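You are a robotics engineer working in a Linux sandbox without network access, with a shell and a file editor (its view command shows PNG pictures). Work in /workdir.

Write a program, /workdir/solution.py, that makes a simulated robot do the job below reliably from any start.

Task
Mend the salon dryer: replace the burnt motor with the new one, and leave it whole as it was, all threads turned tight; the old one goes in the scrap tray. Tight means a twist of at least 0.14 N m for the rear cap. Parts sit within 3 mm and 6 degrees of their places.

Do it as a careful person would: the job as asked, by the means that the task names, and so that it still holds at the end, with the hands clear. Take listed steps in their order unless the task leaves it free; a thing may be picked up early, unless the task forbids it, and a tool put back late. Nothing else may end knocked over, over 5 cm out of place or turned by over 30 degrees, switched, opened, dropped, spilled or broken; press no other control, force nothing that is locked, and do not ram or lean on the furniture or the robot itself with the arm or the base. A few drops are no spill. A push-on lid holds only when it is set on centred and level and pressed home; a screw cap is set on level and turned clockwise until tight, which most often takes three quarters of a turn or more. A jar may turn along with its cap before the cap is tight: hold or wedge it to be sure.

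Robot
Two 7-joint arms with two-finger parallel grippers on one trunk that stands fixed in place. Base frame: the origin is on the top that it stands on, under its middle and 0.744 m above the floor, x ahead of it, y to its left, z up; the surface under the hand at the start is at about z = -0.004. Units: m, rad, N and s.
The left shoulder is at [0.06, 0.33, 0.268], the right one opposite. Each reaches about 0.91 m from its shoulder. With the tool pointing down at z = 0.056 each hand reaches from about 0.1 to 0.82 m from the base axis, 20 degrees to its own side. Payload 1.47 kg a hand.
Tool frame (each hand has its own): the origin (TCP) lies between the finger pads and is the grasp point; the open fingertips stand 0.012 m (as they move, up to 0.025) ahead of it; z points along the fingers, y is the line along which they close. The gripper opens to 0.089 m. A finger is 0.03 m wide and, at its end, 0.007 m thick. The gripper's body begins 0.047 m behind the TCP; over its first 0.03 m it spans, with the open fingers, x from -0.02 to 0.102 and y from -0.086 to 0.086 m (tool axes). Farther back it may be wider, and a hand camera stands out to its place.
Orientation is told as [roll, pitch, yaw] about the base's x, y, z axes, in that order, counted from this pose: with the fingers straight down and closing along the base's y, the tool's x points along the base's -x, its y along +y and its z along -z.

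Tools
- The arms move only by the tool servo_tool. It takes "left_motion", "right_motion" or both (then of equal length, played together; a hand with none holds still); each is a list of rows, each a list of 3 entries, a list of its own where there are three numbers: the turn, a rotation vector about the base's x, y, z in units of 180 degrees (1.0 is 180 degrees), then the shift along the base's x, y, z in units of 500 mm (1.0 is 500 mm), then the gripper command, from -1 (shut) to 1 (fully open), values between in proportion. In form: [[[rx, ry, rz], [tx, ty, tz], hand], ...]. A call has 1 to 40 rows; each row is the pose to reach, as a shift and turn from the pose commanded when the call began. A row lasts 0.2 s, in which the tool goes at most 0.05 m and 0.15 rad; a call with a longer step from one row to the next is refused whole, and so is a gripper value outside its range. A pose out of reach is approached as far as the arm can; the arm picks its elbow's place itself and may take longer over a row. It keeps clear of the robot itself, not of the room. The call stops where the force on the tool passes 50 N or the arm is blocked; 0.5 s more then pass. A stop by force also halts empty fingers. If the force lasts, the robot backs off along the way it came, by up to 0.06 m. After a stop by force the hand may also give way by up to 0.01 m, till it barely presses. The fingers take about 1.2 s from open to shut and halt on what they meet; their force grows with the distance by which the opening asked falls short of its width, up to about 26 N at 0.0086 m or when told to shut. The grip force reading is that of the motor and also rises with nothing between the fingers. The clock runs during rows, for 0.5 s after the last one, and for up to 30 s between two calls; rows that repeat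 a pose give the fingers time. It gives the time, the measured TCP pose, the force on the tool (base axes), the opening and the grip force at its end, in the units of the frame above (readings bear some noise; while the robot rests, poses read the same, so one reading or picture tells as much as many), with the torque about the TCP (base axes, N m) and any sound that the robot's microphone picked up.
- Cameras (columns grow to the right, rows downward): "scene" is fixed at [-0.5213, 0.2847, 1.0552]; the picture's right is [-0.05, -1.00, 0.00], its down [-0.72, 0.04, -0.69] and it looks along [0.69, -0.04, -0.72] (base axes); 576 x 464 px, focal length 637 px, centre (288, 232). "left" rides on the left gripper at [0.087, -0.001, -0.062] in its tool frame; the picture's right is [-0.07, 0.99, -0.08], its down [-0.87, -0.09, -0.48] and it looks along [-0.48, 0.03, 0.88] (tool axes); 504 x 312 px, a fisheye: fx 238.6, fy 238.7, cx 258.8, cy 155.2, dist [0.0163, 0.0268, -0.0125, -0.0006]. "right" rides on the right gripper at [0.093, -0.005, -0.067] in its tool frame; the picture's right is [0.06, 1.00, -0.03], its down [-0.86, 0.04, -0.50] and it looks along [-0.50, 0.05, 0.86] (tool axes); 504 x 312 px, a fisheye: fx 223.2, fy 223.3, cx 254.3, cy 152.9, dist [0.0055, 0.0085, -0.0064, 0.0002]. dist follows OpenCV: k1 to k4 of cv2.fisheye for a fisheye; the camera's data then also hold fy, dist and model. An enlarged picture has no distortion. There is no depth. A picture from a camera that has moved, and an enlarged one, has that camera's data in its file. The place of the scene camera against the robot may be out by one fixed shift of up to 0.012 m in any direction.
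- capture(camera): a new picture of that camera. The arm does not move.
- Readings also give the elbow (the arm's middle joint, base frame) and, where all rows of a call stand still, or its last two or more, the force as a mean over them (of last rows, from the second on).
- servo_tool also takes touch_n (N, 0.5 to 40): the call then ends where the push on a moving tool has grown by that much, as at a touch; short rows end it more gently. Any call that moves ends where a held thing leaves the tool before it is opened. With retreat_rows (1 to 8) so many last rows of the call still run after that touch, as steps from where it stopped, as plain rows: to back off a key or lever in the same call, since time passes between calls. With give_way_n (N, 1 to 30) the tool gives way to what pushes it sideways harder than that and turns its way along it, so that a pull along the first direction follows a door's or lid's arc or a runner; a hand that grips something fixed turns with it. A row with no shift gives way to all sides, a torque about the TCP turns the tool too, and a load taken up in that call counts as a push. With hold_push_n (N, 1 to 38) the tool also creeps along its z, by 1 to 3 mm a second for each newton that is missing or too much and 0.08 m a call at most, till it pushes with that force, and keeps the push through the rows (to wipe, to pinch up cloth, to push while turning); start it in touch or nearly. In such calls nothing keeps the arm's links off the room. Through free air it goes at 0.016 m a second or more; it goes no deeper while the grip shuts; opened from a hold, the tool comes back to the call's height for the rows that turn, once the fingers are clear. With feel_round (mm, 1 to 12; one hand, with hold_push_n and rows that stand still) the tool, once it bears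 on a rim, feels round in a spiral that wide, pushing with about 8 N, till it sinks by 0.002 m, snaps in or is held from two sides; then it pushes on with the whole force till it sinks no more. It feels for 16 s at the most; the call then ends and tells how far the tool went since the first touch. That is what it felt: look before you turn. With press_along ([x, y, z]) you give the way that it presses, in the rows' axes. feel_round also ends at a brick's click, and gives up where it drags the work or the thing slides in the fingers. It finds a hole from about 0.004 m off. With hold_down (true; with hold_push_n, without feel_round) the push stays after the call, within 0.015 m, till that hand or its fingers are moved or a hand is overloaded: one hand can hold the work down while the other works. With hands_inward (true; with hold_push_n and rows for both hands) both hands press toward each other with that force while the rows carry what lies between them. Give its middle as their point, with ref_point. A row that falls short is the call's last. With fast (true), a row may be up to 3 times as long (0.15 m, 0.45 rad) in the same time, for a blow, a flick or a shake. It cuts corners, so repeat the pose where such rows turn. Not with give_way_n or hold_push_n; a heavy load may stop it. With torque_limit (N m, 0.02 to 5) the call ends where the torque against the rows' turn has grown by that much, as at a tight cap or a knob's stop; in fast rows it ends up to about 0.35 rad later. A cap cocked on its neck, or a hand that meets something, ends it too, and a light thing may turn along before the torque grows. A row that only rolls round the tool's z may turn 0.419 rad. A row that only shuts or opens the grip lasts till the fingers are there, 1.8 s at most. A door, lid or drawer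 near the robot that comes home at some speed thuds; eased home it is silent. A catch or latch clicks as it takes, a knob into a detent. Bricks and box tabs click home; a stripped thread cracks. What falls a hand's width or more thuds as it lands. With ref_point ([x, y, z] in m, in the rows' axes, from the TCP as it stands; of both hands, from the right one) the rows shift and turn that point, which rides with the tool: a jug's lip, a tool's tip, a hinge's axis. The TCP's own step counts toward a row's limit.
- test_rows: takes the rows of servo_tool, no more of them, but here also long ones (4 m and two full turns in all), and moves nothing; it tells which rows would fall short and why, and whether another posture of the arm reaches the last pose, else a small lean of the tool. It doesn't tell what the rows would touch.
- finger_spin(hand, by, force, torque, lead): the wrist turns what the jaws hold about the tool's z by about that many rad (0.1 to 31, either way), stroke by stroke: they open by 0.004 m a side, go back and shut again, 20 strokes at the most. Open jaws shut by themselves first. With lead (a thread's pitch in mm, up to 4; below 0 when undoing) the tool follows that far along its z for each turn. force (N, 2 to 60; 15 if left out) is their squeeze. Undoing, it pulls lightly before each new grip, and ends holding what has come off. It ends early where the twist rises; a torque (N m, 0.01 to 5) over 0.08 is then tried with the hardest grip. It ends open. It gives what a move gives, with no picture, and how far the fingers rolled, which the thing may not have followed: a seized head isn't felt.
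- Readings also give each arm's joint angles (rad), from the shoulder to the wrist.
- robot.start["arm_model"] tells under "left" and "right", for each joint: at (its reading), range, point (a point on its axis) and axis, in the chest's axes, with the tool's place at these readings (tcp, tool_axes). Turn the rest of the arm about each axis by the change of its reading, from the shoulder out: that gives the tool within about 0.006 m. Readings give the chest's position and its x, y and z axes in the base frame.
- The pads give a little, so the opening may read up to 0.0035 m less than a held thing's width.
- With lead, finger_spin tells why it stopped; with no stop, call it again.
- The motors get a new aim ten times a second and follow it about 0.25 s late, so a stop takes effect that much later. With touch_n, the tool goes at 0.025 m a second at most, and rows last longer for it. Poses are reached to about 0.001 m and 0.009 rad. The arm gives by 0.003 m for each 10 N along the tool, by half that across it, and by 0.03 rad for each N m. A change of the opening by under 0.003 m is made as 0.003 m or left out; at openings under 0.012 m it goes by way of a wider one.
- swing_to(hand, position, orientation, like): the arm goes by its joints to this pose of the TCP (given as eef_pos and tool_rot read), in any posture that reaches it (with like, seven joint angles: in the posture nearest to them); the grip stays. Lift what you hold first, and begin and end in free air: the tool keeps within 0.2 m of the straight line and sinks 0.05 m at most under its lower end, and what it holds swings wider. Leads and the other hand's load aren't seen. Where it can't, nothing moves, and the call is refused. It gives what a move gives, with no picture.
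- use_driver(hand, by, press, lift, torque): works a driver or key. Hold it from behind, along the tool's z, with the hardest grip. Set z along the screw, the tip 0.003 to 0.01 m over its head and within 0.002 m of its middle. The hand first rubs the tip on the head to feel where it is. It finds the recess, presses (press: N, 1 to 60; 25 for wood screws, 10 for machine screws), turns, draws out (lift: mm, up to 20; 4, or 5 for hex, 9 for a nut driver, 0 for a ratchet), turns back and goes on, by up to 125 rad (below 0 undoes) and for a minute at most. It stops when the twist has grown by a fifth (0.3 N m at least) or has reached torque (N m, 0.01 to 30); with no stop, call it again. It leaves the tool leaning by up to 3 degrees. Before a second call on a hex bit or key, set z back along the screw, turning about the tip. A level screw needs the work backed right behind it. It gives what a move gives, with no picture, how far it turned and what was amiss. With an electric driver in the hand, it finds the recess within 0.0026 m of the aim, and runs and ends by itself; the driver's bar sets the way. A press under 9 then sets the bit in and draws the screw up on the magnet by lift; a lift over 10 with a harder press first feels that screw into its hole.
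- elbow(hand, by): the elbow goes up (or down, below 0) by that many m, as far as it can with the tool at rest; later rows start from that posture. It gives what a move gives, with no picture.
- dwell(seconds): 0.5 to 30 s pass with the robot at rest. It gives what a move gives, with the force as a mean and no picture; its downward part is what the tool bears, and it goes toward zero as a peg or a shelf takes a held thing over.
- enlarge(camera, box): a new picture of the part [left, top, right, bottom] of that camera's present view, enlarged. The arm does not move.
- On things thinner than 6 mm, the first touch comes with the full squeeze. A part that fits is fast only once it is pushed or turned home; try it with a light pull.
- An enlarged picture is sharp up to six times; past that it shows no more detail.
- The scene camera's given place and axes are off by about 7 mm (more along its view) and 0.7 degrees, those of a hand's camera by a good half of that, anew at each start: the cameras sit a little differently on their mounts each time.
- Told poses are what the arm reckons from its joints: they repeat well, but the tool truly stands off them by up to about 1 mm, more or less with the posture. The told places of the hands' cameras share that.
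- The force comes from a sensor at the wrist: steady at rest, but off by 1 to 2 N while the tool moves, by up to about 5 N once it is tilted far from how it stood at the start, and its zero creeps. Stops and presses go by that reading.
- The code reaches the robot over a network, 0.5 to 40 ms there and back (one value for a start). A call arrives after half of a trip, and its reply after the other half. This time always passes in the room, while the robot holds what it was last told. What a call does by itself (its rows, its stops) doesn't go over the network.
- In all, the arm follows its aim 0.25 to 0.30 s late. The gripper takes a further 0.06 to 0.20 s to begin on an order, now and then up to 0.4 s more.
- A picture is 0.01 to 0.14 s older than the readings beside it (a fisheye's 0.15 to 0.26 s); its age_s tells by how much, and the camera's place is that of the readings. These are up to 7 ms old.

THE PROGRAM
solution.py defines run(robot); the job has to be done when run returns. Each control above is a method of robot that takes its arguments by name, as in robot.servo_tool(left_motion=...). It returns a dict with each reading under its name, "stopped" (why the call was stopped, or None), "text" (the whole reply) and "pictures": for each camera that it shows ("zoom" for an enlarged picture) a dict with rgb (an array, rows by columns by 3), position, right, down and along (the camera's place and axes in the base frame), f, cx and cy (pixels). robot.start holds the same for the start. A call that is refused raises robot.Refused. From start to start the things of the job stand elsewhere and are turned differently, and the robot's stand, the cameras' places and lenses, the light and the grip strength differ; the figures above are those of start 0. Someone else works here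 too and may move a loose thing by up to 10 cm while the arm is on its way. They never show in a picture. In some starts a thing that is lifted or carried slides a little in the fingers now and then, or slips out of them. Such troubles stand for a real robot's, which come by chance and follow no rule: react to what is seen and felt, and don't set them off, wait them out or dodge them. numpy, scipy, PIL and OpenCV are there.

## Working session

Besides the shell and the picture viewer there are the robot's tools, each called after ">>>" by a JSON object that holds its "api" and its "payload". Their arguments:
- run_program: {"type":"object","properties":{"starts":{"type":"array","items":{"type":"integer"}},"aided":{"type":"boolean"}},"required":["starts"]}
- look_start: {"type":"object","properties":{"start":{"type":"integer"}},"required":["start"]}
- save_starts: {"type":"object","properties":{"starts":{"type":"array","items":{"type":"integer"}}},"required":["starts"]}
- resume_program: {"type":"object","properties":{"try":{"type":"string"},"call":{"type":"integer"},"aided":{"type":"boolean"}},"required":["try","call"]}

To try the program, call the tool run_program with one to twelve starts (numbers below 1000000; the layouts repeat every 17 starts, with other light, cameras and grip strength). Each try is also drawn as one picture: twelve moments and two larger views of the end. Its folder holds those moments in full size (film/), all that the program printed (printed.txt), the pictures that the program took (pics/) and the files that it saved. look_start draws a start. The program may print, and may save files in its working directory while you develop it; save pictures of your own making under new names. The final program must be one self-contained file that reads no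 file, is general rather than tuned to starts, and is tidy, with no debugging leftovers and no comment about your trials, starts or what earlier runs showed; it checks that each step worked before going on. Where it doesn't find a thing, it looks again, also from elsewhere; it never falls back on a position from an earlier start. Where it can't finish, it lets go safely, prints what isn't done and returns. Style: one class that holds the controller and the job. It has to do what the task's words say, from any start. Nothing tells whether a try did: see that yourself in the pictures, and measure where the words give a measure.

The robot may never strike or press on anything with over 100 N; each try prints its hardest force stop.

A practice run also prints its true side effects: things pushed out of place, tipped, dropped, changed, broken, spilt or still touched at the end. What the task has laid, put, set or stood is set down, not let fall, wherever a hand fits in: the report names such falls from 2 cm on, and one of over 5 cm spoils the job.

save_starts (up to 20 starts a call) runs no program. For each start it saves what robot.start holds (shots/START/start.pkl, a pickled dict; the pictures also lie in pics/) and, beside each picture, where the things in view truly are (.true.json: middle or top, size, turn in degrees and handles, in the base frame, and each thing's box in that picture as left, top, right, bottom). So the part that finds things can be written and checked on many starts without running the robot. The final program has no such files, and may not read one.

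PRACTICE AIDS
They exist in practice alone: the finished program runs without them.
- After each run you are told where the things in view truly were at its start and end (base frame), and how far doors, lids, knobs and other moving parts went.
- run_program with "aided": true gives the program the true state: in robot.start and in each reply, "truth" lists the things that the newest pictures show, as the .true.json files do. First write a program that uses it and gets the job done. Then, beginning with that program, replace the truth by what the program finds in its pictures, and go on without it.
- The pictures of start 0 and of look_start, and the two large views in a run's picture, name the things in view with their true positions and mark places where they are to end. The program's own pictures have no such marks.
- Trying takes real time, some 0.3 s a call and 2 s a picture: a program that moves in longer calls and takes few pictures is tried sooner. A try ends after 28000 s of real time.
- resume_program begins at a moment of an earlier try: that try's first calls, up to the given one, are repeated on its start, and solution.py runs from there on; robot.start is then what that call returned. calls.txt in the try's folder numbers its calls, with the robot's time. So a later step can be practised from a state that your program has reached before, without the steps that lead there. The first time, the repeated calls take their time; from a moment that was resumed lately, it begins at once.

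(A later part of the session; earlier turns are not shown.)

>>> {"api": "run_program", "payload": {"starts": [156,157,158,161,163,165,166,167,168,170,171,172], "aided": true}}

```text
start 156: the program ran to its end; ended at 820 s after 771 calls; force stops 0; side effects: none; picture: runs/048_start156/film.png
truly, at the start (base frame, m): new motor middle [0.226, 0.195, 0.014], turned 29.0 degrees; lint filter middle [0.356, 0.145, 0.109], turned -128.0 degrees; rear cap middle [0.356, 0.145, 0.108], turned -10.0 degrees; scrap top [0.274, 0.311, -0.003], turned -120.0 degrees; leaflet middle [0.514, -0.002, 0.131], turned -139.0 degrees; salon dryer middle [0.309, 0.085, 0.048], turned -128.0 degrees; scrap tray middle [0.274, 0.311, 0.005], turned -120.0 degrees
truly, at the end (base frame, m): new motor middle [0.163, -0.059, 0.013], turned -30.0 degrees; lint filter middle [0.536, 0.256, 0.003], turned 171.0 degrees; rear cap middle [0.435, 0.252, 0.01], turned -6.0 degrees; burnt motor middle [0.278, 0.326, 0.018], turned -7.0 degrees; scrap top [0.272, 0.326, -0.003], turned -117.0 degrees
DROP burnt motor at 0.035 -> r 0.240 z 0.020 tilt 90
Setback: let go
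DROP new motor at 0.088 -> r 0.280 z 0.020 tilt 90
Setback: let go
Stopped: the new motor is not to be found on the table. Not done: fit the new motor; fit the lint filter; screw the rear cap tight; look over the work.

start 157: the program ran to its end; ended at 539 s after 488 calls; force stops 0; side effects: hd burnt was dropped, not set down; picture: runs/048_start157/film.png
truly, at the start (base frame, m): new motor middle [0.186, 0.085, 0.014], turned 172.0 degrees; lint filter middle [0.347, 0.214, 0.111], turned -90.0 degrees; rear cap middle [0.347, 0.214, 0.11], turned 43.0 degrees; scrap top [0.241, 0.384, -0.005], turned -119.0 degrees; salon dryer middle [0.347, 0.135, 0.048], turned -90.0 degrees; leaflet middle [0.601, 0.088, 0.13], turned -94.0 degrees; scrap tray middle [0.241, 0.384, 0.003], turned -119.0 degrees
truly, at the end (base frame, m): new motor middle [0.186, 0.085, 0.014], turned 172.0 degrees; lint filter middle [0.387, 0.432, 0.002], turned 152.0 degrees; rear cap middle [0.416, 0.336, 0.009], turned 32.0 degrees; burnt motor middle [0.22, 0.434, 0.023], turned -175.0 degrees; scrap top [0.237, 0.391, -0.005], turned -120.0 degrees; salon dryer middle [0.347, 0.135, 0.048], turned -90.0 degrees
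DROP burnt motor at 0.060 -> r 0.254 z 0.031 tilt 65
Setback: let go
Stopped: the burnt motor is not to be found on the table. Not done: put the burnt motor in the scrap tray; fit the new motor; fit the lint filter; screw the rear cap tight; look over the work.

start 158: the program ran to its end; ended at 414 s after 203 calls; force stops 0; side effects: none; picture: runs/048_start158/film.png
truly, at the start (base frame, m): new motor middle [0.076, 0.135, 0.017], turned -68.0 degrees; lint filter middle [0.292, 0.141, 0.117], turned -130.0 degrees; rear cap middle [0.292, 0.141, 0.116], turned -12.0 degrees; scrap top [0.272, 0.315, -0.001], turned -123.0 degrees; leaflet middle [0.474, 0.039, 0.133], turned -143.0 degrees; salon dryer middle [0.24, 0.08, 0.053], turned -130.0 degrees; scrap tray middle [0.272, 0.315, 0.008], turned -123.0 degrees
truly, at the end (base frame, m): new motor middle [0.076, 0.135, 0.017], turned -68.0 degrees; lint filter middle [0.439, 0.321, 0.006], turned -164.0 degrees; rear cap middle [0.399, 0.229, 0.013], turned -20.0 degrees; burnt motor middle [0.298, 0.137, 0.121], turned -127.0 degrees; scrap top [0.272, 0.315, -0.001], turned -123.0 degrees; salon dryer middle [0.24, 0.08, 0.053], turned -130.0 degrees; leaflet middle [0.474, 0.039, 0.133], turned -143.0 degrees; scrap tray middle [0.272, 0.315, 0.008], turned -123.0 degrees
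DROP burnt motor at 0.015 -> r 0.006 z 0.125 tilt 55
Setback: let go
Setback: the fingers did not close on the burnt motor
Setback: the left hand fell short
Setback: the fingers did not close on the burnt motor
Setback: stopped in row 14 (left hand): the held thing left the tool; the commanded pose is now the measured one
Stopped: stopped in row 14 (left hand): the held thing left the tool; the commanded pose is now the measured one. Not done: put the burnt motor in the scrap tray; fit the new motor; fit the lint filter; screw the rear cap tight; look over the work.

start 161: the program ran to its end; ended at 627 s after 558 calls; force stops 0; side effects: none; picture: runs/048_start161/film.png
truly, at the start (base frame, m): new motor middle [0.197, 0.164, 0.017], turned -65.0 degrees; lint filter middle [0.314, 0.082, 0.111], turned -133.0 degrees; rear cap middle [0.314, 0.082, 0.11], turned -133.0 degrees; scrap top [0.389, 0.249, 0.0], turned -116.0 degrees; leaflet middle [0.541, -0.043, 0.133], turned -124.0 degrees; salon dryer middle [0.262, 0.027, 0.051], turned -133.0 degrees; scrap tray middle [0.389, 0.249, 0.009], turned -116.0 degrees
truly, at the end (base frame, m): new motor middle [0.161, 0.328, 0.016], turned 107.0 degrees; lint filter middle [0.3, 0.365, 0.006], turned -169.0 degrees; rear cap middle [0.534, 0.249, 0.013], turned -130.0 degrees; burnt motor middle [0.398, 0.248, 0.022], turned 99.0 degrees; scrap top [0.389, 0.253, 0.0], turned -114.0 degrees; salon dryer middle [0.262, 0.027, 0.051], turned -134.0 degrees
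DROP burnt motor at 0.067 -> r 0.232 z 0.021 tilt 0
Setback: let go
DROP new motor at 0.067 -> r 0.291 z 0.020 tilt 90
Setback: let go
Stopped: the new motor is not to be found on the table. Not done: fit the new motor; fit the lint filter; screw the rear cap tight; look over the work.

start 163: the program ran to its end; ended at 573 s after 514 calls; force stops 0; side effects: hd burnt was dropped, not set down; picture: runs/048_start163/film.png
truly, at the start (base frame, m): new motor middle [0.218, 0.034, 0.013], turned 138.0 degrees; lint filter middle [0.336, 0.213, 0.111], turned -86.0 degrees; rear cap middle [0.336, 0.213, 0.11], turned 54.0 degrees; scrap top [0.266, 0.431, -0.005], turned -87.0 degrees; salon dryer middle [0.342, 0.134, 0.048], turned -86.0 degrees; leaflet middle [0.557, 0.277, 0.134], turned -97.0 degrees; scrap tray middle [0.266, 0.431, 0.004], turned -87.0 degrees
truly, at the end (base frame, m): new motor middle [0.218, 0.034, 0.013], turned 138.0 degrees; lint filter middle [0.351, 0.601, 0.002], turned -123.0 degrees; rear cap middle [0.396, 0.509, 0.009], turned 79.0 degrees; burnt motor middle [0.146, 0.34, 0.012], turned -7.0 degrees; scrap top [0.264, 0.443, -0.005], turned -95.0 degrees; salon dryer middle [0.342, 0.135, 0.048], turned -86.0 degrees
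DROP burnt motor at 0.060 -> r 0.228 z 0.021 tilt 90
Setback: let go
Stopped: the burnt motor is not to be found on the table. Not done: put the burnt motor in the scrap tray; fit the new motor; fit the lint filter; screw the rear cap tight; look over the work.

start 165: the program ran to its end; ended at 1018 s after 856 calls; force stops 0; side effects: none; picture: runs/048_start165/film.png
truly, at the start (base frame, m): new motor middle [0.277, 0.29, 0.017], turned -131.0 degrees; lint filter middle [0.363, 0.139, 0.111], turned -130.0 degrees; rear cap middle [0.363, 0.139, 0.109], turned -130.0 degrees; scrap top [0.475, 0.294, 0.0], turned -129.0 degrees; salon dryer middle [0.315, 0.081, 0.05], turned -130.0 degrees; leaflet middle [0.553, -0.046, 0.137], turned -131.0 degrees; scrap tray middle [0.475, 0.294, 0.008], turned -129.0 degrees
truly, at the end (base frame, m): new motor middle [0.312, 0.08, 0.09], turned -171.0 degrees; lint filter middle [0.412, 0.449, 0.006], turned -161.0 degrees; rear cap middle [0.344, 0.353, 0.013], turned -124.0 degrees; burnt motor middle [0.478, 0.297, 0.021], turned 118.0 degrees; scrap top [0.476, 0.293, 0.0], turned -130.0 degrees; salon dryer middle [0.314, 0.081, 0.05], turned -130.0 degrees; leaflet middle [0.553, -0.046, 0.137], turned -131.0 degrees; scrap tray middle [0.476, 0.293, 0.008], turned -130.0 degrees
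DROP burnt motor at 0.082 -> r 0.259 z 0.019 tilt 90
Setback: let go
Setback: stopped in row 5 (left hand): the held thing left the tool; the commanded pose is now the measured one
DROP new motor at 0.068 -> r 0.078 z 0.093 tilt 0
Setback: let go
Setback: the new motor is not where it was seen
Setback: the new motor is not where it was seen
Setback: the new motor is not where it was seen
Setback: the new motor is not where it was seen
Stopped: the new motor is not where it was seen. Not done: fit the new motor; fit the lint filter; screw the rear cap tight; look over the work.

start 166: the program ran to its end; ended at 718 s after 524 calls; force stops 0; side effects: none; picture: runs/048_start166/film.png
truly, at the start (base frame, m): new motor middle [0.015, 0.188, 0.014], turned 25.0 degrees; lint filter middle [0.324, 0.128, 0.108], turned -136.0 degrees; rear cap middle [0.324, 0.128, 0.108], turned 32.0 degrees; scrap top [0.378, 0.291, -0.003], turned -133.0 degrees; leaflet middle [0.465, 0.025, 0.123], turned -140.0 degrees; salon dryer middle [0.27, 0.075, 0.048], turned -136.0 degrees; scrap tray middle [0.378, 0.291, 0.006], turned -133.0 degrees
truly, at the end (base frame, m): new motor middle [0.324, 0.127, 0.092], turned 118.0 degrees; lint filter middle [0.29, 0.397, 0.003], turned 174.0 degrees; rear cap middle [0.526, 0.302, 0.01], turned 22.0 degrees; burnt motor middle [0.398, 0.311, 0.018], turned 54.0 degrees; scrap top [0.396, 0.311, -0.003], turned -136.0 degrees; salon dryer middle [0.269, 0.075, 0.048], turned -136.0 degrees; leaflet middle [0.465, 0.025, 0.123], turned -140.0 degrees; scrap tray middle [0.396, 0.311, 0.006], turned -136.0 degrees
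DROP burnt motor at 0.070 -> r 0.182 z 0.019 tilt 90
Setback: let go
DROP new motor at 0.103 -> r 0.279 z 0.020 tilt 0
Setback: let go
Stopped: test over, both motors done. Not done: fit the lint filter; screw the rear cap tight; look over the work.

start 167: the program ran to its end; ended at 694 s after 595 calls; force stops 0; side effects: none; picture: runs/048_start167/film.png
truly, at the start (base frame, m): new motor middle [0.353, -0.027, 0.018], turned 27.0 degrees; lint filter middle [0.248, 0.055, 0.113], turned -135.0 degrees; rear cap middle [0.248, 0.055, 0.112], turned 21.0 degrees; scrap top [0.314, 0.257, 0.001], turned -168.0 degrees; leaflet middle [0.457, -0.119, 0.121], turned -133.0 degrees; scrap tray middle [0.314, 0.257, 0.01], turned -168.0 degrees; salon dryer middle [0.194, 0.001, 0.052], turned -135.0 degrees
truly, at the end (base frame, m): new motor middle [0.35, -0.081, 0.022], turned 57.0 degrees; lint filter middle [0.44, 0.176, 0.007], turned -175.0 degrees; rear cap middle [0.378, 0.095, 0.014], turned 8.0 degrees; burnt motor middle [0.316, 0.254, 0.022], turned -94.0 degrees; scrap top [0.314, 0.257, 0.001], turned -168.0 degrees
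DROP burnt motor at 0.092 -> r 0.097 z 0.021 tilt 0
Setback: let go
Setback: stopped in row 5 (left hand): the held thing left the tool; the commanded pose is now the measured one
DROP new motor at 0.068 -> r 0.170 z 0.025 tilt 117
Setback: let go
Stopped: the new motor is not to be found on the table. Not done: fit the new motor; fit the lint filter; screw the rear cap tight; look over the work.

start 168: the simulator could not run this start; take another

start 170: the program ran to its end; ended at 2020 s after 2387 calls; force stops 0; side effects: none; picture: runs/048_start170/film.png
truly, at the start (base frame, m): new motor middle [0.321, 0.059, 0.018], turned -73.0 degrees; lint filter middle [0.247, 0.111, 0.117], turned -133.0 degrees; rear cap middle [0.247, 0.111, 0.116], turned -46.0 degrees; scrap top [0.234, 0.308, 0.0], turned -78.0 degrees; leaflet middle [0.495, 0.006, 0.139], turned -134.0 degrees; salon dryer middle [0.192, 0.053, 0.054], turned -133.0 degrees; scrap tray middle [0.234, 0.308, 0.009], turned -78.0 degrees
truly, at the end (base frame, m): new motor middle [0.302, 0.002, 0.018], turned -179.0 degrees; lint filter middle [0.384, 0.296, 0.006], turned -153.0 degrees; rear cap middle [0.351, 0.2, 0.014], turned -41.0 degrees; burnt motor middle [0.249, 0.303, 0.022], turned -13.0 degrees; scrap top [0.234, 0.308, 0.0], turned -78.0 degrees; scrap tray middle [0.234, 0.308, 0.009], turned -78.0 degrees; salon dryer middle [0.192, 0.053, 0.054], turned -133.0 degrees; leaflet middle [0.497, 0.005, 0.139], turned -133.0 degrees
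DROP burnt motor at 0.030 -> r 0.113 z 0.022 tilt 180
Setback: let go
DROP new motor at 0.061 -> r 0.123 z 0.022 tilt 180
Setback: let go
Setback: the new motor is not where it was seen
Setback: the new motor is not where it was seen
Setback: the new motor is not where it was seen
Setback: the new motor is not where it was seen
Stopped: the new motor is not where it was seen. Not done: fit the new motor; fit the lint filter; screw the rear cap tight; look over the work.

start 171: the program ran to its end; ended at 988 s after 859 calls; force stops 0; side effects: none; picture: runs/048_start171/film.png
truly, at the start (base frame, m): new motor middle [0.107, 0.205, 0.018], turned 12.0 degrees; lint filter middle [0.313, 0.25, 0.113], turned -86.0 degrees; rear cap middle [0.313, 0.25, 0.112], turned 6.0 degrees; scrap top [0.192, 0.321, 0.001], turned -82.0 degrees; leaflet middle [0.551, 0.165, 0.13], turned -97.0 degrees; salon dryer middle [0.318, 0.174, 0.052], turned -86.0 degrees; scrap tray middle [0.192, 0.321, 0.008], turned -82.0 degrees
truly, at the end (base frame, m): new motor middle [0.314, 0.25, 0.096], turned 134.0 degrees; lint filter middle [0.283, 0.466, 0.007], turned -151.0 degrees; rear cap middle [0.391, 0.373, 0.014], turned 10.0 degrees; burnt motor middle [0.206, 0.314, 0.022], turned 57.0 degrees; scrap top [0.192, 0.321, 0.001], turned -82.0 degrees; salon dryer middle [0.318, 0.174, 0.052], turned -87.0 degrees; leaflet middle [0.551, 0.165, 0.13], turned -97.0 degrees; scrap tray middle [0.192, 0.321, 0.008], turned -82.0 degrees
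DROP burnt motor at 0.044 -> r 0.168 z 0.021 tilt 180
Setback: let go
DROP new motor at 0.073 -> r 0.156 z 0.020 tilt 90
Setback: let go
Stopped: test over, both motors done. Not done: fit the lint filter; screw the rear cap tight; look over the work.

start 172: the program ran to its end; ended at 595 s after 549 calls; force stops 0; side effects: hd motor on the floor; picture: runs/048_start172/film.png
truly, at the start (base frame, m): new motor middle [0.233, 0.208, 0.02], turned -109.0 degrees; lint filter middle [0.322, 0.18, 0.12], turned -94.0 degrees; rear cap middle [0.322, 0.18, 0.118], turned -94.0 degrees; scrap top [0.24, 0.345, 0.001], turned -43.0 degrees; leaflet middle [0.56, 0.102, 0.133], turned -102.0 degrees; salon dryer middle [0.317, 0.099, 0.055], turned -94.0 degrees; scrap tray middle [0.24, 0.345, 0.011], turned -43.0 degrees
truly, at the end (base frame, m): new motor middle [-0.464, 0.828, -0.722], turned 77.0 degrees; lint filter middle [0.387, 0.392, 0.008], turned 148.0 degrees; rear cap middle [0.411, 0.292, 0.016], turned -67.0 degrees; burnt motor middle [0.266, 0.342, 0.024], turned -174.0 degrees; scrap top [0.24, 0.345, 0.001], turned -43.0 degrees; salon dryer middle [0.318, 0.099, 0.055], turned -94.0 degrees
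DROP burnt motor at 0.019 -> r 0.019 z 0.134 tilt 0
Setback: let go
DROP new motor at 0.051 -> r 0.889 z -0.708 tilt 84
Setback: let go
Stopped: the new motor is not to be found on the table. Not done: fit the new motor; fit the lint filter; screw the rear cap tight; look over the work.
```

```bash
cd /workdir && wc -l src/main.py && sed -n 1,420p src/main.py
```

```text
1179 src/main.py
"""Mend the salon dryer: swap its burnt motor for the new one and close it again.

The left hand does the work and its camera finds everything; the right hand holds
the dryer down while parts are pulled out of it. Units: m, rad, N and s.
"""
from collections import namedtuple
from contextlib import suppress

import cv2
import numpy as np
from scipy import ndimage
from scipy.optimize import least_squares
from scipy.spatial.transform import Rotation

# A round part in nominal sizes. width: where it is gripped; seat: its top over the table when
# fitted; grip: the TCP over its top; entered: no higher than this over its seat, it has passed
# the rim of the dryer's neck; ring: the radius of the sharpest circle on its top;
# edges: the radius and the depth under its top of other circles that show on it.
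Part = namedtuple("Part", "name width height seat grip entered ring edges")
CAP = Part("rear cap", 0.056, 0.036, 0.1367, -0.002, 0.0067, 0.0065, ((0.0264, 0), (0.028, 0.0354)))
FILTER = Part("lint filter", 0.046, 0.021, 0.130, 0.005, 0.009, 0.019, ((0.022, 0), (0.023, 0.0204)))
OLD_MOTOR = Part("burnt motor", 0.0365, 0.044, 0.125, 0.009, 0.023, 0.0166,
                 ((0.0177, 0), (0.0207, 0.0152), (0.0207, 0.0426)))
NEW_MOTOR = OLD_MOTOR._replace(name="new motor")
MOTORS = (OLD_MOTOR, NEW_MOTOR)
CAN = Part("motor's can", 0.0415, 0.028, None, 0.012, None, None, ())
UPTURNED = {motor: motor._replace(width=CAN.width, ring=0.0178) for motor in MOTORS}     # on its fan
NECK = Part("dryer's neck", 0.049, 0.009, 0.1095, None, None, 0.024, ())

HANDLE_TOP = 0.075        # over the table
HOLD_POINT = 0.075        # along the handle, from the dryer's axis
TRAY_FLOOR = 0.004
TRAY_RIM = 0.025
THREAD_PITCH = 0.003
TIGHT = 0.28              # N m, twice what the task asks

FULL_GAP = 0.089
FINGERTIP = 0.024         # ahead of the TCP when nearly shut
PAD_DEPTH = 0.016         # where the pads bear on a part, ahead of the TCP
TRAVEL = 0.22             # TCP over the table: a held part clears the dryer
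HOVER = 0.05              # TCP over a part for a close look
ASIDE = 0.07              # TCP beside a point for the camera to look straight down on it
COLUMN_ROOM = 0.19        # the wrist keeps this far from the arm's own column
STROKE = 4.8              # roll of the wrist between two grips of the cap
TIP_UP = 0.9              # turned so far, a lying motor settles on its heavy foot
SURVEY = (0.3, -0.35, -1.0)   # bearings from the left shoulder for looking over the table
MAP_STEP = 0.004
TRIES = 5

UP = np.array([0.0, 0.0, 1.0])
FINGERS_DOWN = np.diag([-1.0, 1.0, -1.0])

Setback = InterruptedError    # a step went wrong, but may be tried again
Stuck = RuntimeError          # the job cannot go on


# ------------------------------------------------------------------ geometry

def turn(vector):
    return Rotation.from_rotvec(vector).as_matrix()


def turn_between(start, end):
    return Rotation.from_matrix(end @ start.T).as_rotvec()


def heading(angle):
    return np.stack([np.cos(angle), np.sin(angle), np.zeros_like(angle)], axis=-1)


def bearing(vector):
    return float(np.arctan2(vector[1], vector[0]))


def span(vector):
    """Length as seen from above."""
    return np.hypot(vector[..., 0], vector[..., 1])


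def at_height(point, z):
    return np.array([point[0], point[1], z])


def level_grid(centre, half, step):
    ticks = np.arange(-round(half / step), round(half / step) + 1) * step
    x, y = np.meshgrid(ticks, ticks, indexing="ij")
    return centre + np.stack([x, y, np.zeros_like(x)], axis=-1)


def grid_step(grid):
    return grid[1, 0, 0] - grid[0, 0, 0]


def tool_axes(yaw, lean=0.0):
    """Fingers down; a lean above zero tips the wrist toward the camera's side."""
    return turn(yaw * UP) @ turn([0.0, -lean, 0.0]) @ FINGERS_DOWN


def hand_outline(gap):
    """Points on the underside of a hand and its camera, in the tool frame."""
    fingers = [(x, side * (gap / 2 + out), z) for x in (-0.015, 0.015) for side in (-1, 1)
               for out, z in ((0.007, 0.022), (0.018, -0.015), (0.042, -0.047))]
    camera = [(x, y, z) for x, z in ((0.07, -0.05), (0.102, -0.047), (0.112, -0.08)) for y in (-0.02, 0.02)]
    body = [0.05 * way - back * UP for way in heading(np.arange(8) * np.pi / 4) for back in (0.1, 0.18, 0.27)]
    return np.array(fingers + camera + body)


def arm_pose(model, joints):
    """TCP, tool axes, joint points and joint axes, in the chest's frame."""
    spin, shift, points, axes = np.eye(3), np.zeros(3), [], []
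    turns = turn(np.array(model["axis"]) * (joints - model["at"])[:, None])
    for point, axis, step in zip(np.array(model["point"]), model["axis"], turns):
        points.append(spin @ point + shift)
        axes.append(spin @ axis)
        shift = shift + spin @ (point - step @ point)
        spin = spin @ step
    return spin @ model["tcp"] + shift, spin @ np.transpose(model["tool_axes"]), np.array(points), np.array(axes)


def arm_posture(model, position, axes):
    """Joint angles with the elbow up for a pose in the chest's frame, or None."""
    joints = np.array([bearing(position - model["point"][0]) * model["axis"][0][2], -0.2, 0, 2.2, 0, 1.1, 0])
    _, reached, _, hinges = arm_pose(model, joints)
    joints[6] = turn_between(reached, axes) @ hinges[6]
    for _ in range(40):
        tcp, reached, points, hinges = arm_pose(model, joints)
        error = np.r_[position - tcp, 0.3 * turn_between(reached, axes), -0.3 * joints[2]]
        if np.abs(error).max() < 1e-5:
            joints[6] = (joints[6] + np.pi) % (2 * np.pi) - np.pi
            low, high = np.transpose(model["range"])
            return joints if np.all((joints > low + 0.08) & (joints < high - 0.08)) else None
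        slope = np.vstack([np.cross(hinges, tcp - points).T, 0.3 * hinges.T, 0.3 * np.eye(7)[2]])
        change = np.linalg.solve(slope.T @ slope + 1e-5 * np.eye(7), slope.T @ error)
        joints += change * min(1.0, 0.4 / np.abs(change).max())
    return None


# -------------------------------------------------------------------- vision

def moved_camera(picture, spin, shift):
    """The picture with its camera turned about the origin and then shifted."""
    axes = {name: spin @ picture[name] for name in ("right", "down", "along")}
    return {**picture, **axes, "position": spin @ picture["position"] + shift}


def project(picture, points):
    rays = points - picture["position"]
    x, y, z = (rays @ picture[name] for name in ("right", "down", "along"))
    if picture.get("model") == "fisheye":
        off_axis = np.hypot(x, y) + 1e-12
        angle = np.minimum(np.arctan2(off_axis, z), 1.5)
        gain = angle * np.polyval([*picture["dist"][::-1], 1.0], angle ** 2) / off_axis
    else:
        gain = 1.0 / np.maximum(z, 1e-4)
    return np.stack([picture["cx"] + picture["f"] * gain * x,
                     picture["cy"] + picture.get("fy", picture["f"]) * gain * y], axis=-1)


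def colours_at(picture, points, blur):
    """Colours at a 2-D array of points, blurred over so many metres; black out of view."""
    distance = np.linalg.norm(points.mean(axis=(0, 1)) - picture["position"])
    image = cv2.GaussianBlur(picture["rgb"].astype(np.float32), (0, 0), blur * picture["f"] / distance)
    return cv2.remap(image, project(picture, points).astype(np.float32), None, cv2.INTER_LINEAR)


def window_mean(image, window, weights=1.0):
    return cv2.filter2D(image.astype(np.float32), -1, (weights * window / window.sum()).astype(np.float32))


def peaks(scores, grid, least, apart, count):
    """The grid's best points, best first."""
    scores, found = scores.copy(), []
    while len(found) < count and scores.max() > least:
        found.append(grid[np.unravel_index(scores.argmax(), scores.shape)])
        scores[span(grid - found[-1]) < apart] = least
    return found


def bare_table(picture, grid, sample):
    """Where the grid shows the plain colour that prevails among its sample cells."""
    colours = colours_at(picture, grid, 0.003)
    logs = np.log(colours + 8)
    light = logs.mean(axis=-1)
    tint = logs[..., [0, 2]] - logs[..., [1]]
    sample = sample & (colours.max(axis=-1) > 40)
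    if not sample.any():
        return sample
    return ((span(tint - np.median(tint[sample], axis=0)) < 0.13)
            & (np.abs(light - np.median(light[sample])) < 0.6)
            & (ndimage.morphological_gradient(light, 3) < 0.15))


def reddish(picture, grid):
    red, green, blue = np.moveaxis(colours_at(picture, grid, 0.001), -1, 0)
    return (red > 1.6 * green + 10) & (red > blue)


def shade(part, colours):
    """The channel that rises outward across the part's ring."""
    red, green, blue = np.moveaxis(colours, -1, 0)
    if part is FILTER:
        return (blue - red) / (blue + red + 30)
    if part is NECK:
        return (red - green) / (red + green + 90)
    light = np.log(colours.mean(axis=-1) + 10)
    return -light if part is CAP else light


def likeness(image, pattern, window, floor):
    """Normalised correlation within a window; contrast under floor counts for little."""
    pattern = (pattern - pattern[window].mean()) / pattern[window].std()
    match = window_mean(image, window, pattern.real)
    if np.iscomplexobj(pattern):
        match = np.hypot(match, window_mean(image, window, pattern.imag))
    spread = np.maximum(window_mean(image ** 2, window) - window_mean(image, window) ** 2, 0)
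    return match / np.sqrt(spread + floor ** 2)


def top_scores(picture, part, grid):
    """How much each point of a level grid looks like the middle of the part's top."""
    step = grid_step(grid)
    image = shade(part, colours_at(picture, grid, max(step / 2, 0.0007 if part is FILTER else 0)))
    window = max(0.022, part.ring + 0.002)
    offsets = level_grid(0.0, window, step)
    r, angle = span(offsets), np.arctan2(offsets[..., 1], offsets[..., 0])
    if part in UPTURNED.values():
        return np.maximum(likeness(image, 1.0 * ((r < 0.012) | (r > part.ring)), r < 0.02, 0.1), 0) ** 2
    if part not in MOTORS:
        return likeness(image, 1.0 * (r > part.ring), r < window, 0.1)
    blades = likeness(image, np.exp(11j * (angle - 25 * r)), (r > 0.009) & (r < 0.0155), 0.05)
    hub_and_rim = likeness(image, 1.0 * ((r < 0.0075) | (r > part.ring - 0.0004)), r < 0.018, 0.05)
    return 1.5 * np.sqrt(ndimage.maximum_filter(blades, round(0.004 / step)) * np.maximum(hub_and_rim, 0))


def fit_ring(picture, part, centre):
    """The middle of the part's ring near centre and at its height; None if it doesn't show."""
    spokes = heading(np.linspace(0, 2 * np.pi, 180, endpoint=False))
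    for play in (0.004, 0.0025):
        radii = part.ring + np.arange(-play, play, 0.0001)
        image = shade(part, colours_at(picture, centre + spokes[:, None] * radii[:, None], 0.0001))
        rise = ndimage.gaussian_filter(image, (1, 2), order=(0, 1), mode=("wrap", "nearest"))
        edge = centre + spokes * radii[rise.argmax(axis=1), None]
        fit = least_squares(lambda circle, points: span(points - circle) - circle[2], args=(edge,),
                            x0=[*centre[:2], np.median(span(edge - centre))], loss="cauchy", f_scale=play / 12)
        centre = at_height(fit.x, centre[2])
    shows = np.mean(np.abs(fit.fun) < 0.0004) >= 0.6 and abs(fit.x[2] - part.ring) < 0.0022
    return centre if shows else None


def edge_strength(picture, part, scale, tops, axes):
    """How well the part's circles show, from 0 to 1, for each of several places of its top."""
    whole, near_side = heading(np.arange(48) * np.pi / 24), heading(np.linspace(-1.1, 1.1, 24))

    def shades(beyond):
        circles = [(radius * scale + beyond) * (near_side if depth else whole) + depth * scale * UP
                   for radius, depth in ((part.ring, 0), *part.edges)]
        return np.log(15 + colours_at(picture, tops[:, None] + np.vstack(circles) @ axes.T, 0.0004))

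    contrast = np.linalg.norm(shades(0.0008) - shades(-0.0008), axis=-1)
    return (contrast / (contrast + 0.25)).mean(axis=1)


def fit_held(picture, part, scale, top, lean):
    """Top and lean of a part that was gripped with this top and lean, and how well it shows.
    All is in the tool frame; the part can slide along its axis and tip between the pads."""
    slides = np.arange(-0.008, 0.014, 0.00025)
    pivot, axis = at_height(top, PAD_DEPTH), turn([0, lean, 0]) @ UP

    def moved(slide, tilt):
        return pivot + (top + np.multiply.outer(slide, axis) - pivot) @ turn([0, tilt, 0]).T

    tilts = np.arange(-30, 31) * 0.008
    scores = np.array([edge_strength(picture, part, scale, moved(slides, tilt), turn([0, lean + tilt, 0]))
                       - 0.2 * abs(tilt) - 2 * np.abs(slides) for tilt in tilts])
    row, column = np.unravel_index(scores.argmax(), scores.shape)
    slide, tilt = slides[column] * (abs(slides[column]) > 0.002), tilts[row] * (abs(tilts[row]) > 0.045)
    return moved(slide, tilt), lean + tilt, scores.max()


def other_motor(picture, part, point):
    """Tells whether the part is a motor and the colour round the point is that of the other one."""
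    circle = (0.019 if part in UPTURNED.values() else 0.003) * heading(np.arange(16) * np.pi / 8)
    red, _, blue = colours_at(picture, point + circle[None], 0.001).mean(axis=(0, 1))
    ruled_out = NEW_MOTOR if red > 1.45 * blue else OLD_MOTOR
    return part in (ruled_out, UPTURNED[ruled_out])


def find_top(picture, part, guess, reach):
    """The middle of the part's top within reach of guess and at its height, or None."""
    grid = level_grid(guess, reach + 0.028, 0.0007)
    scores = top_scores(picture, part, grid) * (span(grid - guess) < reach)
    for peak in peaks(scores, grid, 0.42, 0.01, 4):
        top = fit_ring(picture, part, peak)
        if top is not None and not other_motor(picture, part, top):
            return top
    return None


def lying_scores(picture, grid, scale, bearings):
    """How much each point of a level grid looks like the middle of a lying motor's can,
    seen from above, for each bearing of its fan."""
    step = grid_step(grid)
    slope = np.linalg.norm(np.gradient(np.log(colours_at(picture, grid, step / 2) + 15), axis=(0, 1)), axis=(0, 3))
    offsets, scores = level_grid(0.0, 0.044, step) / scale, []
    for angle in bearings:
        along, across = offsets @ heading(angle), np.abs(offsets @ heading(angle + np.pi / 2))
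        outside = np.minimum(np.maximum(np.abs(along) - CAN.height / 2, across - CAN.width / 2),
                             np.maximum(np.abs(along - 0.0228) - 0.0067, across - 0.0177))
        scores.append(likeness(slope / (slope + 0.15), np.exp(-(outside / step / 1.5) ** 2), outside < 0.006, 0.05))
    return np.array(scores)


def find_lying(picture, motor, guess, scale):
    """The middle of a lying motor's can near guess, and the bearing of its fan; or None."""
    grid, bearings = level_grid(guess, 0.07, 0.001), np.radians(np.arange(0, 360, 3))
    scores = lying_scores(picture, grid, scale, bearings) * (span(grid - guess) < 0.026)
    way, row, column = np.unravel_index(scores.argmax(), scores.shape)
    turned_round = scores[way - len(bearings) // 2].max()
    if scores.max() < max(0.47, turned_round + 0.06) or other_motor(picture, motor, grid[row, column]):
        return None
    return grid[row, column], bearings[way]


def find_handle(pictures, centre):
    """The bearing of the red strip that leaves the dryer's axis in all the pictures."""
    grid = level_grid(centre, 0.15, 0.002)
    red = np.mean([reddish(picture, grid) for picture in pictures], axis=0)

    def contrast(angle):
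        along, across = (grid - centre) @ heading(angle), np.abs((grid - centre) @ heading(angle + np.pi / 2))
        strip = (along > 0.04) & (along < 0.135)
        return red[strip & (across < 0.015)].mean() - 0.5 * red[strip & (across > 0.02) & (across < 0.035)].mean()

    return max(np.radians(np.arange(-180, 180)), key=contrast)


def find_tray(picture, grid):
    """Middle and half width of the one red patch that is as broad as the tray, or None."""
    red = ndimage.binary_fill_holes(ndimage.binary_closing(reddish(picture, grid), iterations=2))
    depth = ndimage.distance_transform_edt(np.pad(red, 1))[1:-1, 1:-1] * grid_step(grid)
    if not 0.043 < depth.max() < 0.075:
        return None
    return np.median(grid[depth > depth.max() - 0.002], axis=0), depth.max()


class DryerRepair:
    """The controller of both arms, and the job."""

    def __init__(self, robot):
        self.robot = robot
        self.state = robot.start
        self.chest = np.array(robot.start["chest position"])
        self.models = robot.start["arm_model"]
        self.aim = {hand: self.pose(hand) for hand in self.models}      # commanded poses
        self.gap = {hand: self.state[f"{hand}_finger_gap"] for hand in self.models}     # and openings
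        self.mount = np.zeros(6)        # turn and shift of the left camera off its told place
        self.lens = self.in_tool_frame(robot.start["pictures"]["left"])
        self.table = 0.0                # the robot stands on the table; measured by touch later
        self.scale = 1.0
        self.map = self.map_at(0)
        self.bare = self.free = None    # cells of the map that show the table; that do so for sure
        self.bench = None               # the table with what stands on it
        self.axis = self.handle = self.tray = None
        self.on_dryer = {CAP, FILTER, OLD_MOTOR}    # parts that may be on the dryer
        self.places = {}                # tops of the parts that stand outside it
        self.vain_ways = []             # yaws and leans tried since a part was last picked up
        self.dryer_held = False
        self.held = None                # the part in the left hand ...
        self.held_top = self.held_lean = None       # ... and how it sits there, in the tool frame

    # ---------------------------------------------------------------- moving

    def call(self, control, **arguments):
        try:
            return getattr(self.robot, control)(**arguments)
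        except self.robot.Refused as refusal:
            raise Setback(f"{control} was refused: {refusal}") from refusal

    def pose(self, hand):
        axes = Rotation.from_euler("xyz", self.state[f"{hand}_tool_rot"]).as_matrix() @ FINGERS_DOWN
        return np.array(self.state[f"{hand}_eef_pos"]), axes

    def shoulder(self, hand):
        return at_height(self.chest + self.models[hand]["point"][0], 0.0)

    def mid_yaw(self, hand, point):
        """The tool's yaw at this point with the wrist in the middle of its roll."""
        return bearing(point - self.shoulder(hand)) + np.pi

    def posture(self, hand, position, axes):
        return arm_posture(self.models[hand], position - self.chest, axes)

    def row(self, hand, shift, spin):
        return [(spin / np.pi).tolist(), (shift / 0.5).tolist(), float(2 * self.gap[hand] / FULL_GAP - 1)]

    def servo(self, hand, shift=0 * UP, spin=0 * UP, pace=0.04, spin_pace=0.14, rest=0, **options):
        """Shift and turn the tool. Tells whether a touch or torque that was asked for ended it."""
        count = int(np.ceil(max(np.linalg.norm(shift) / pace, np.linalg.norm(spin) / spin_pace, 1)))
        rows = [self.row(hand, shift * k / count, spin * k / count) for k in range(1, count + 1)]
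        self.state = self.call("servo_tool", **{f"{hand}_motion": rows + rows[-1:] * rest}, **options)
        stopped = self.state["stopped"] or ""
        felt = "as much as was asked" in stopped or "torque grew" in stopped
        (start, start_axes), (position, axes) = self.aim[hand], self.pose(hand)

        def planned(share):
            return start + share * shift, turn(share * spin) @ start_axes

        def miss(pose):
            return np.linalg.norm(np.r_[pose[0] - position, 0.1 * turn_between(pose[1], axes)])

        aim = min(map(planned, np.linspace(0, 1, 400)), key=miss) if felt else planned(1.0)
        if "hold_push_n" in options:
            aim = at_height(aim[0], position[2]), aim[1]
        astray = bool(stopped) != felt or miss(aim) > 0.012
        self.aim[hand] = (position, axes) if astray or "measured one" in stopped else aim
        if astray:
            raise Setback(stopped or f"the {hand} hand fell short")
        return felt

    def move(self, hand, position, axes=None, **options):
```

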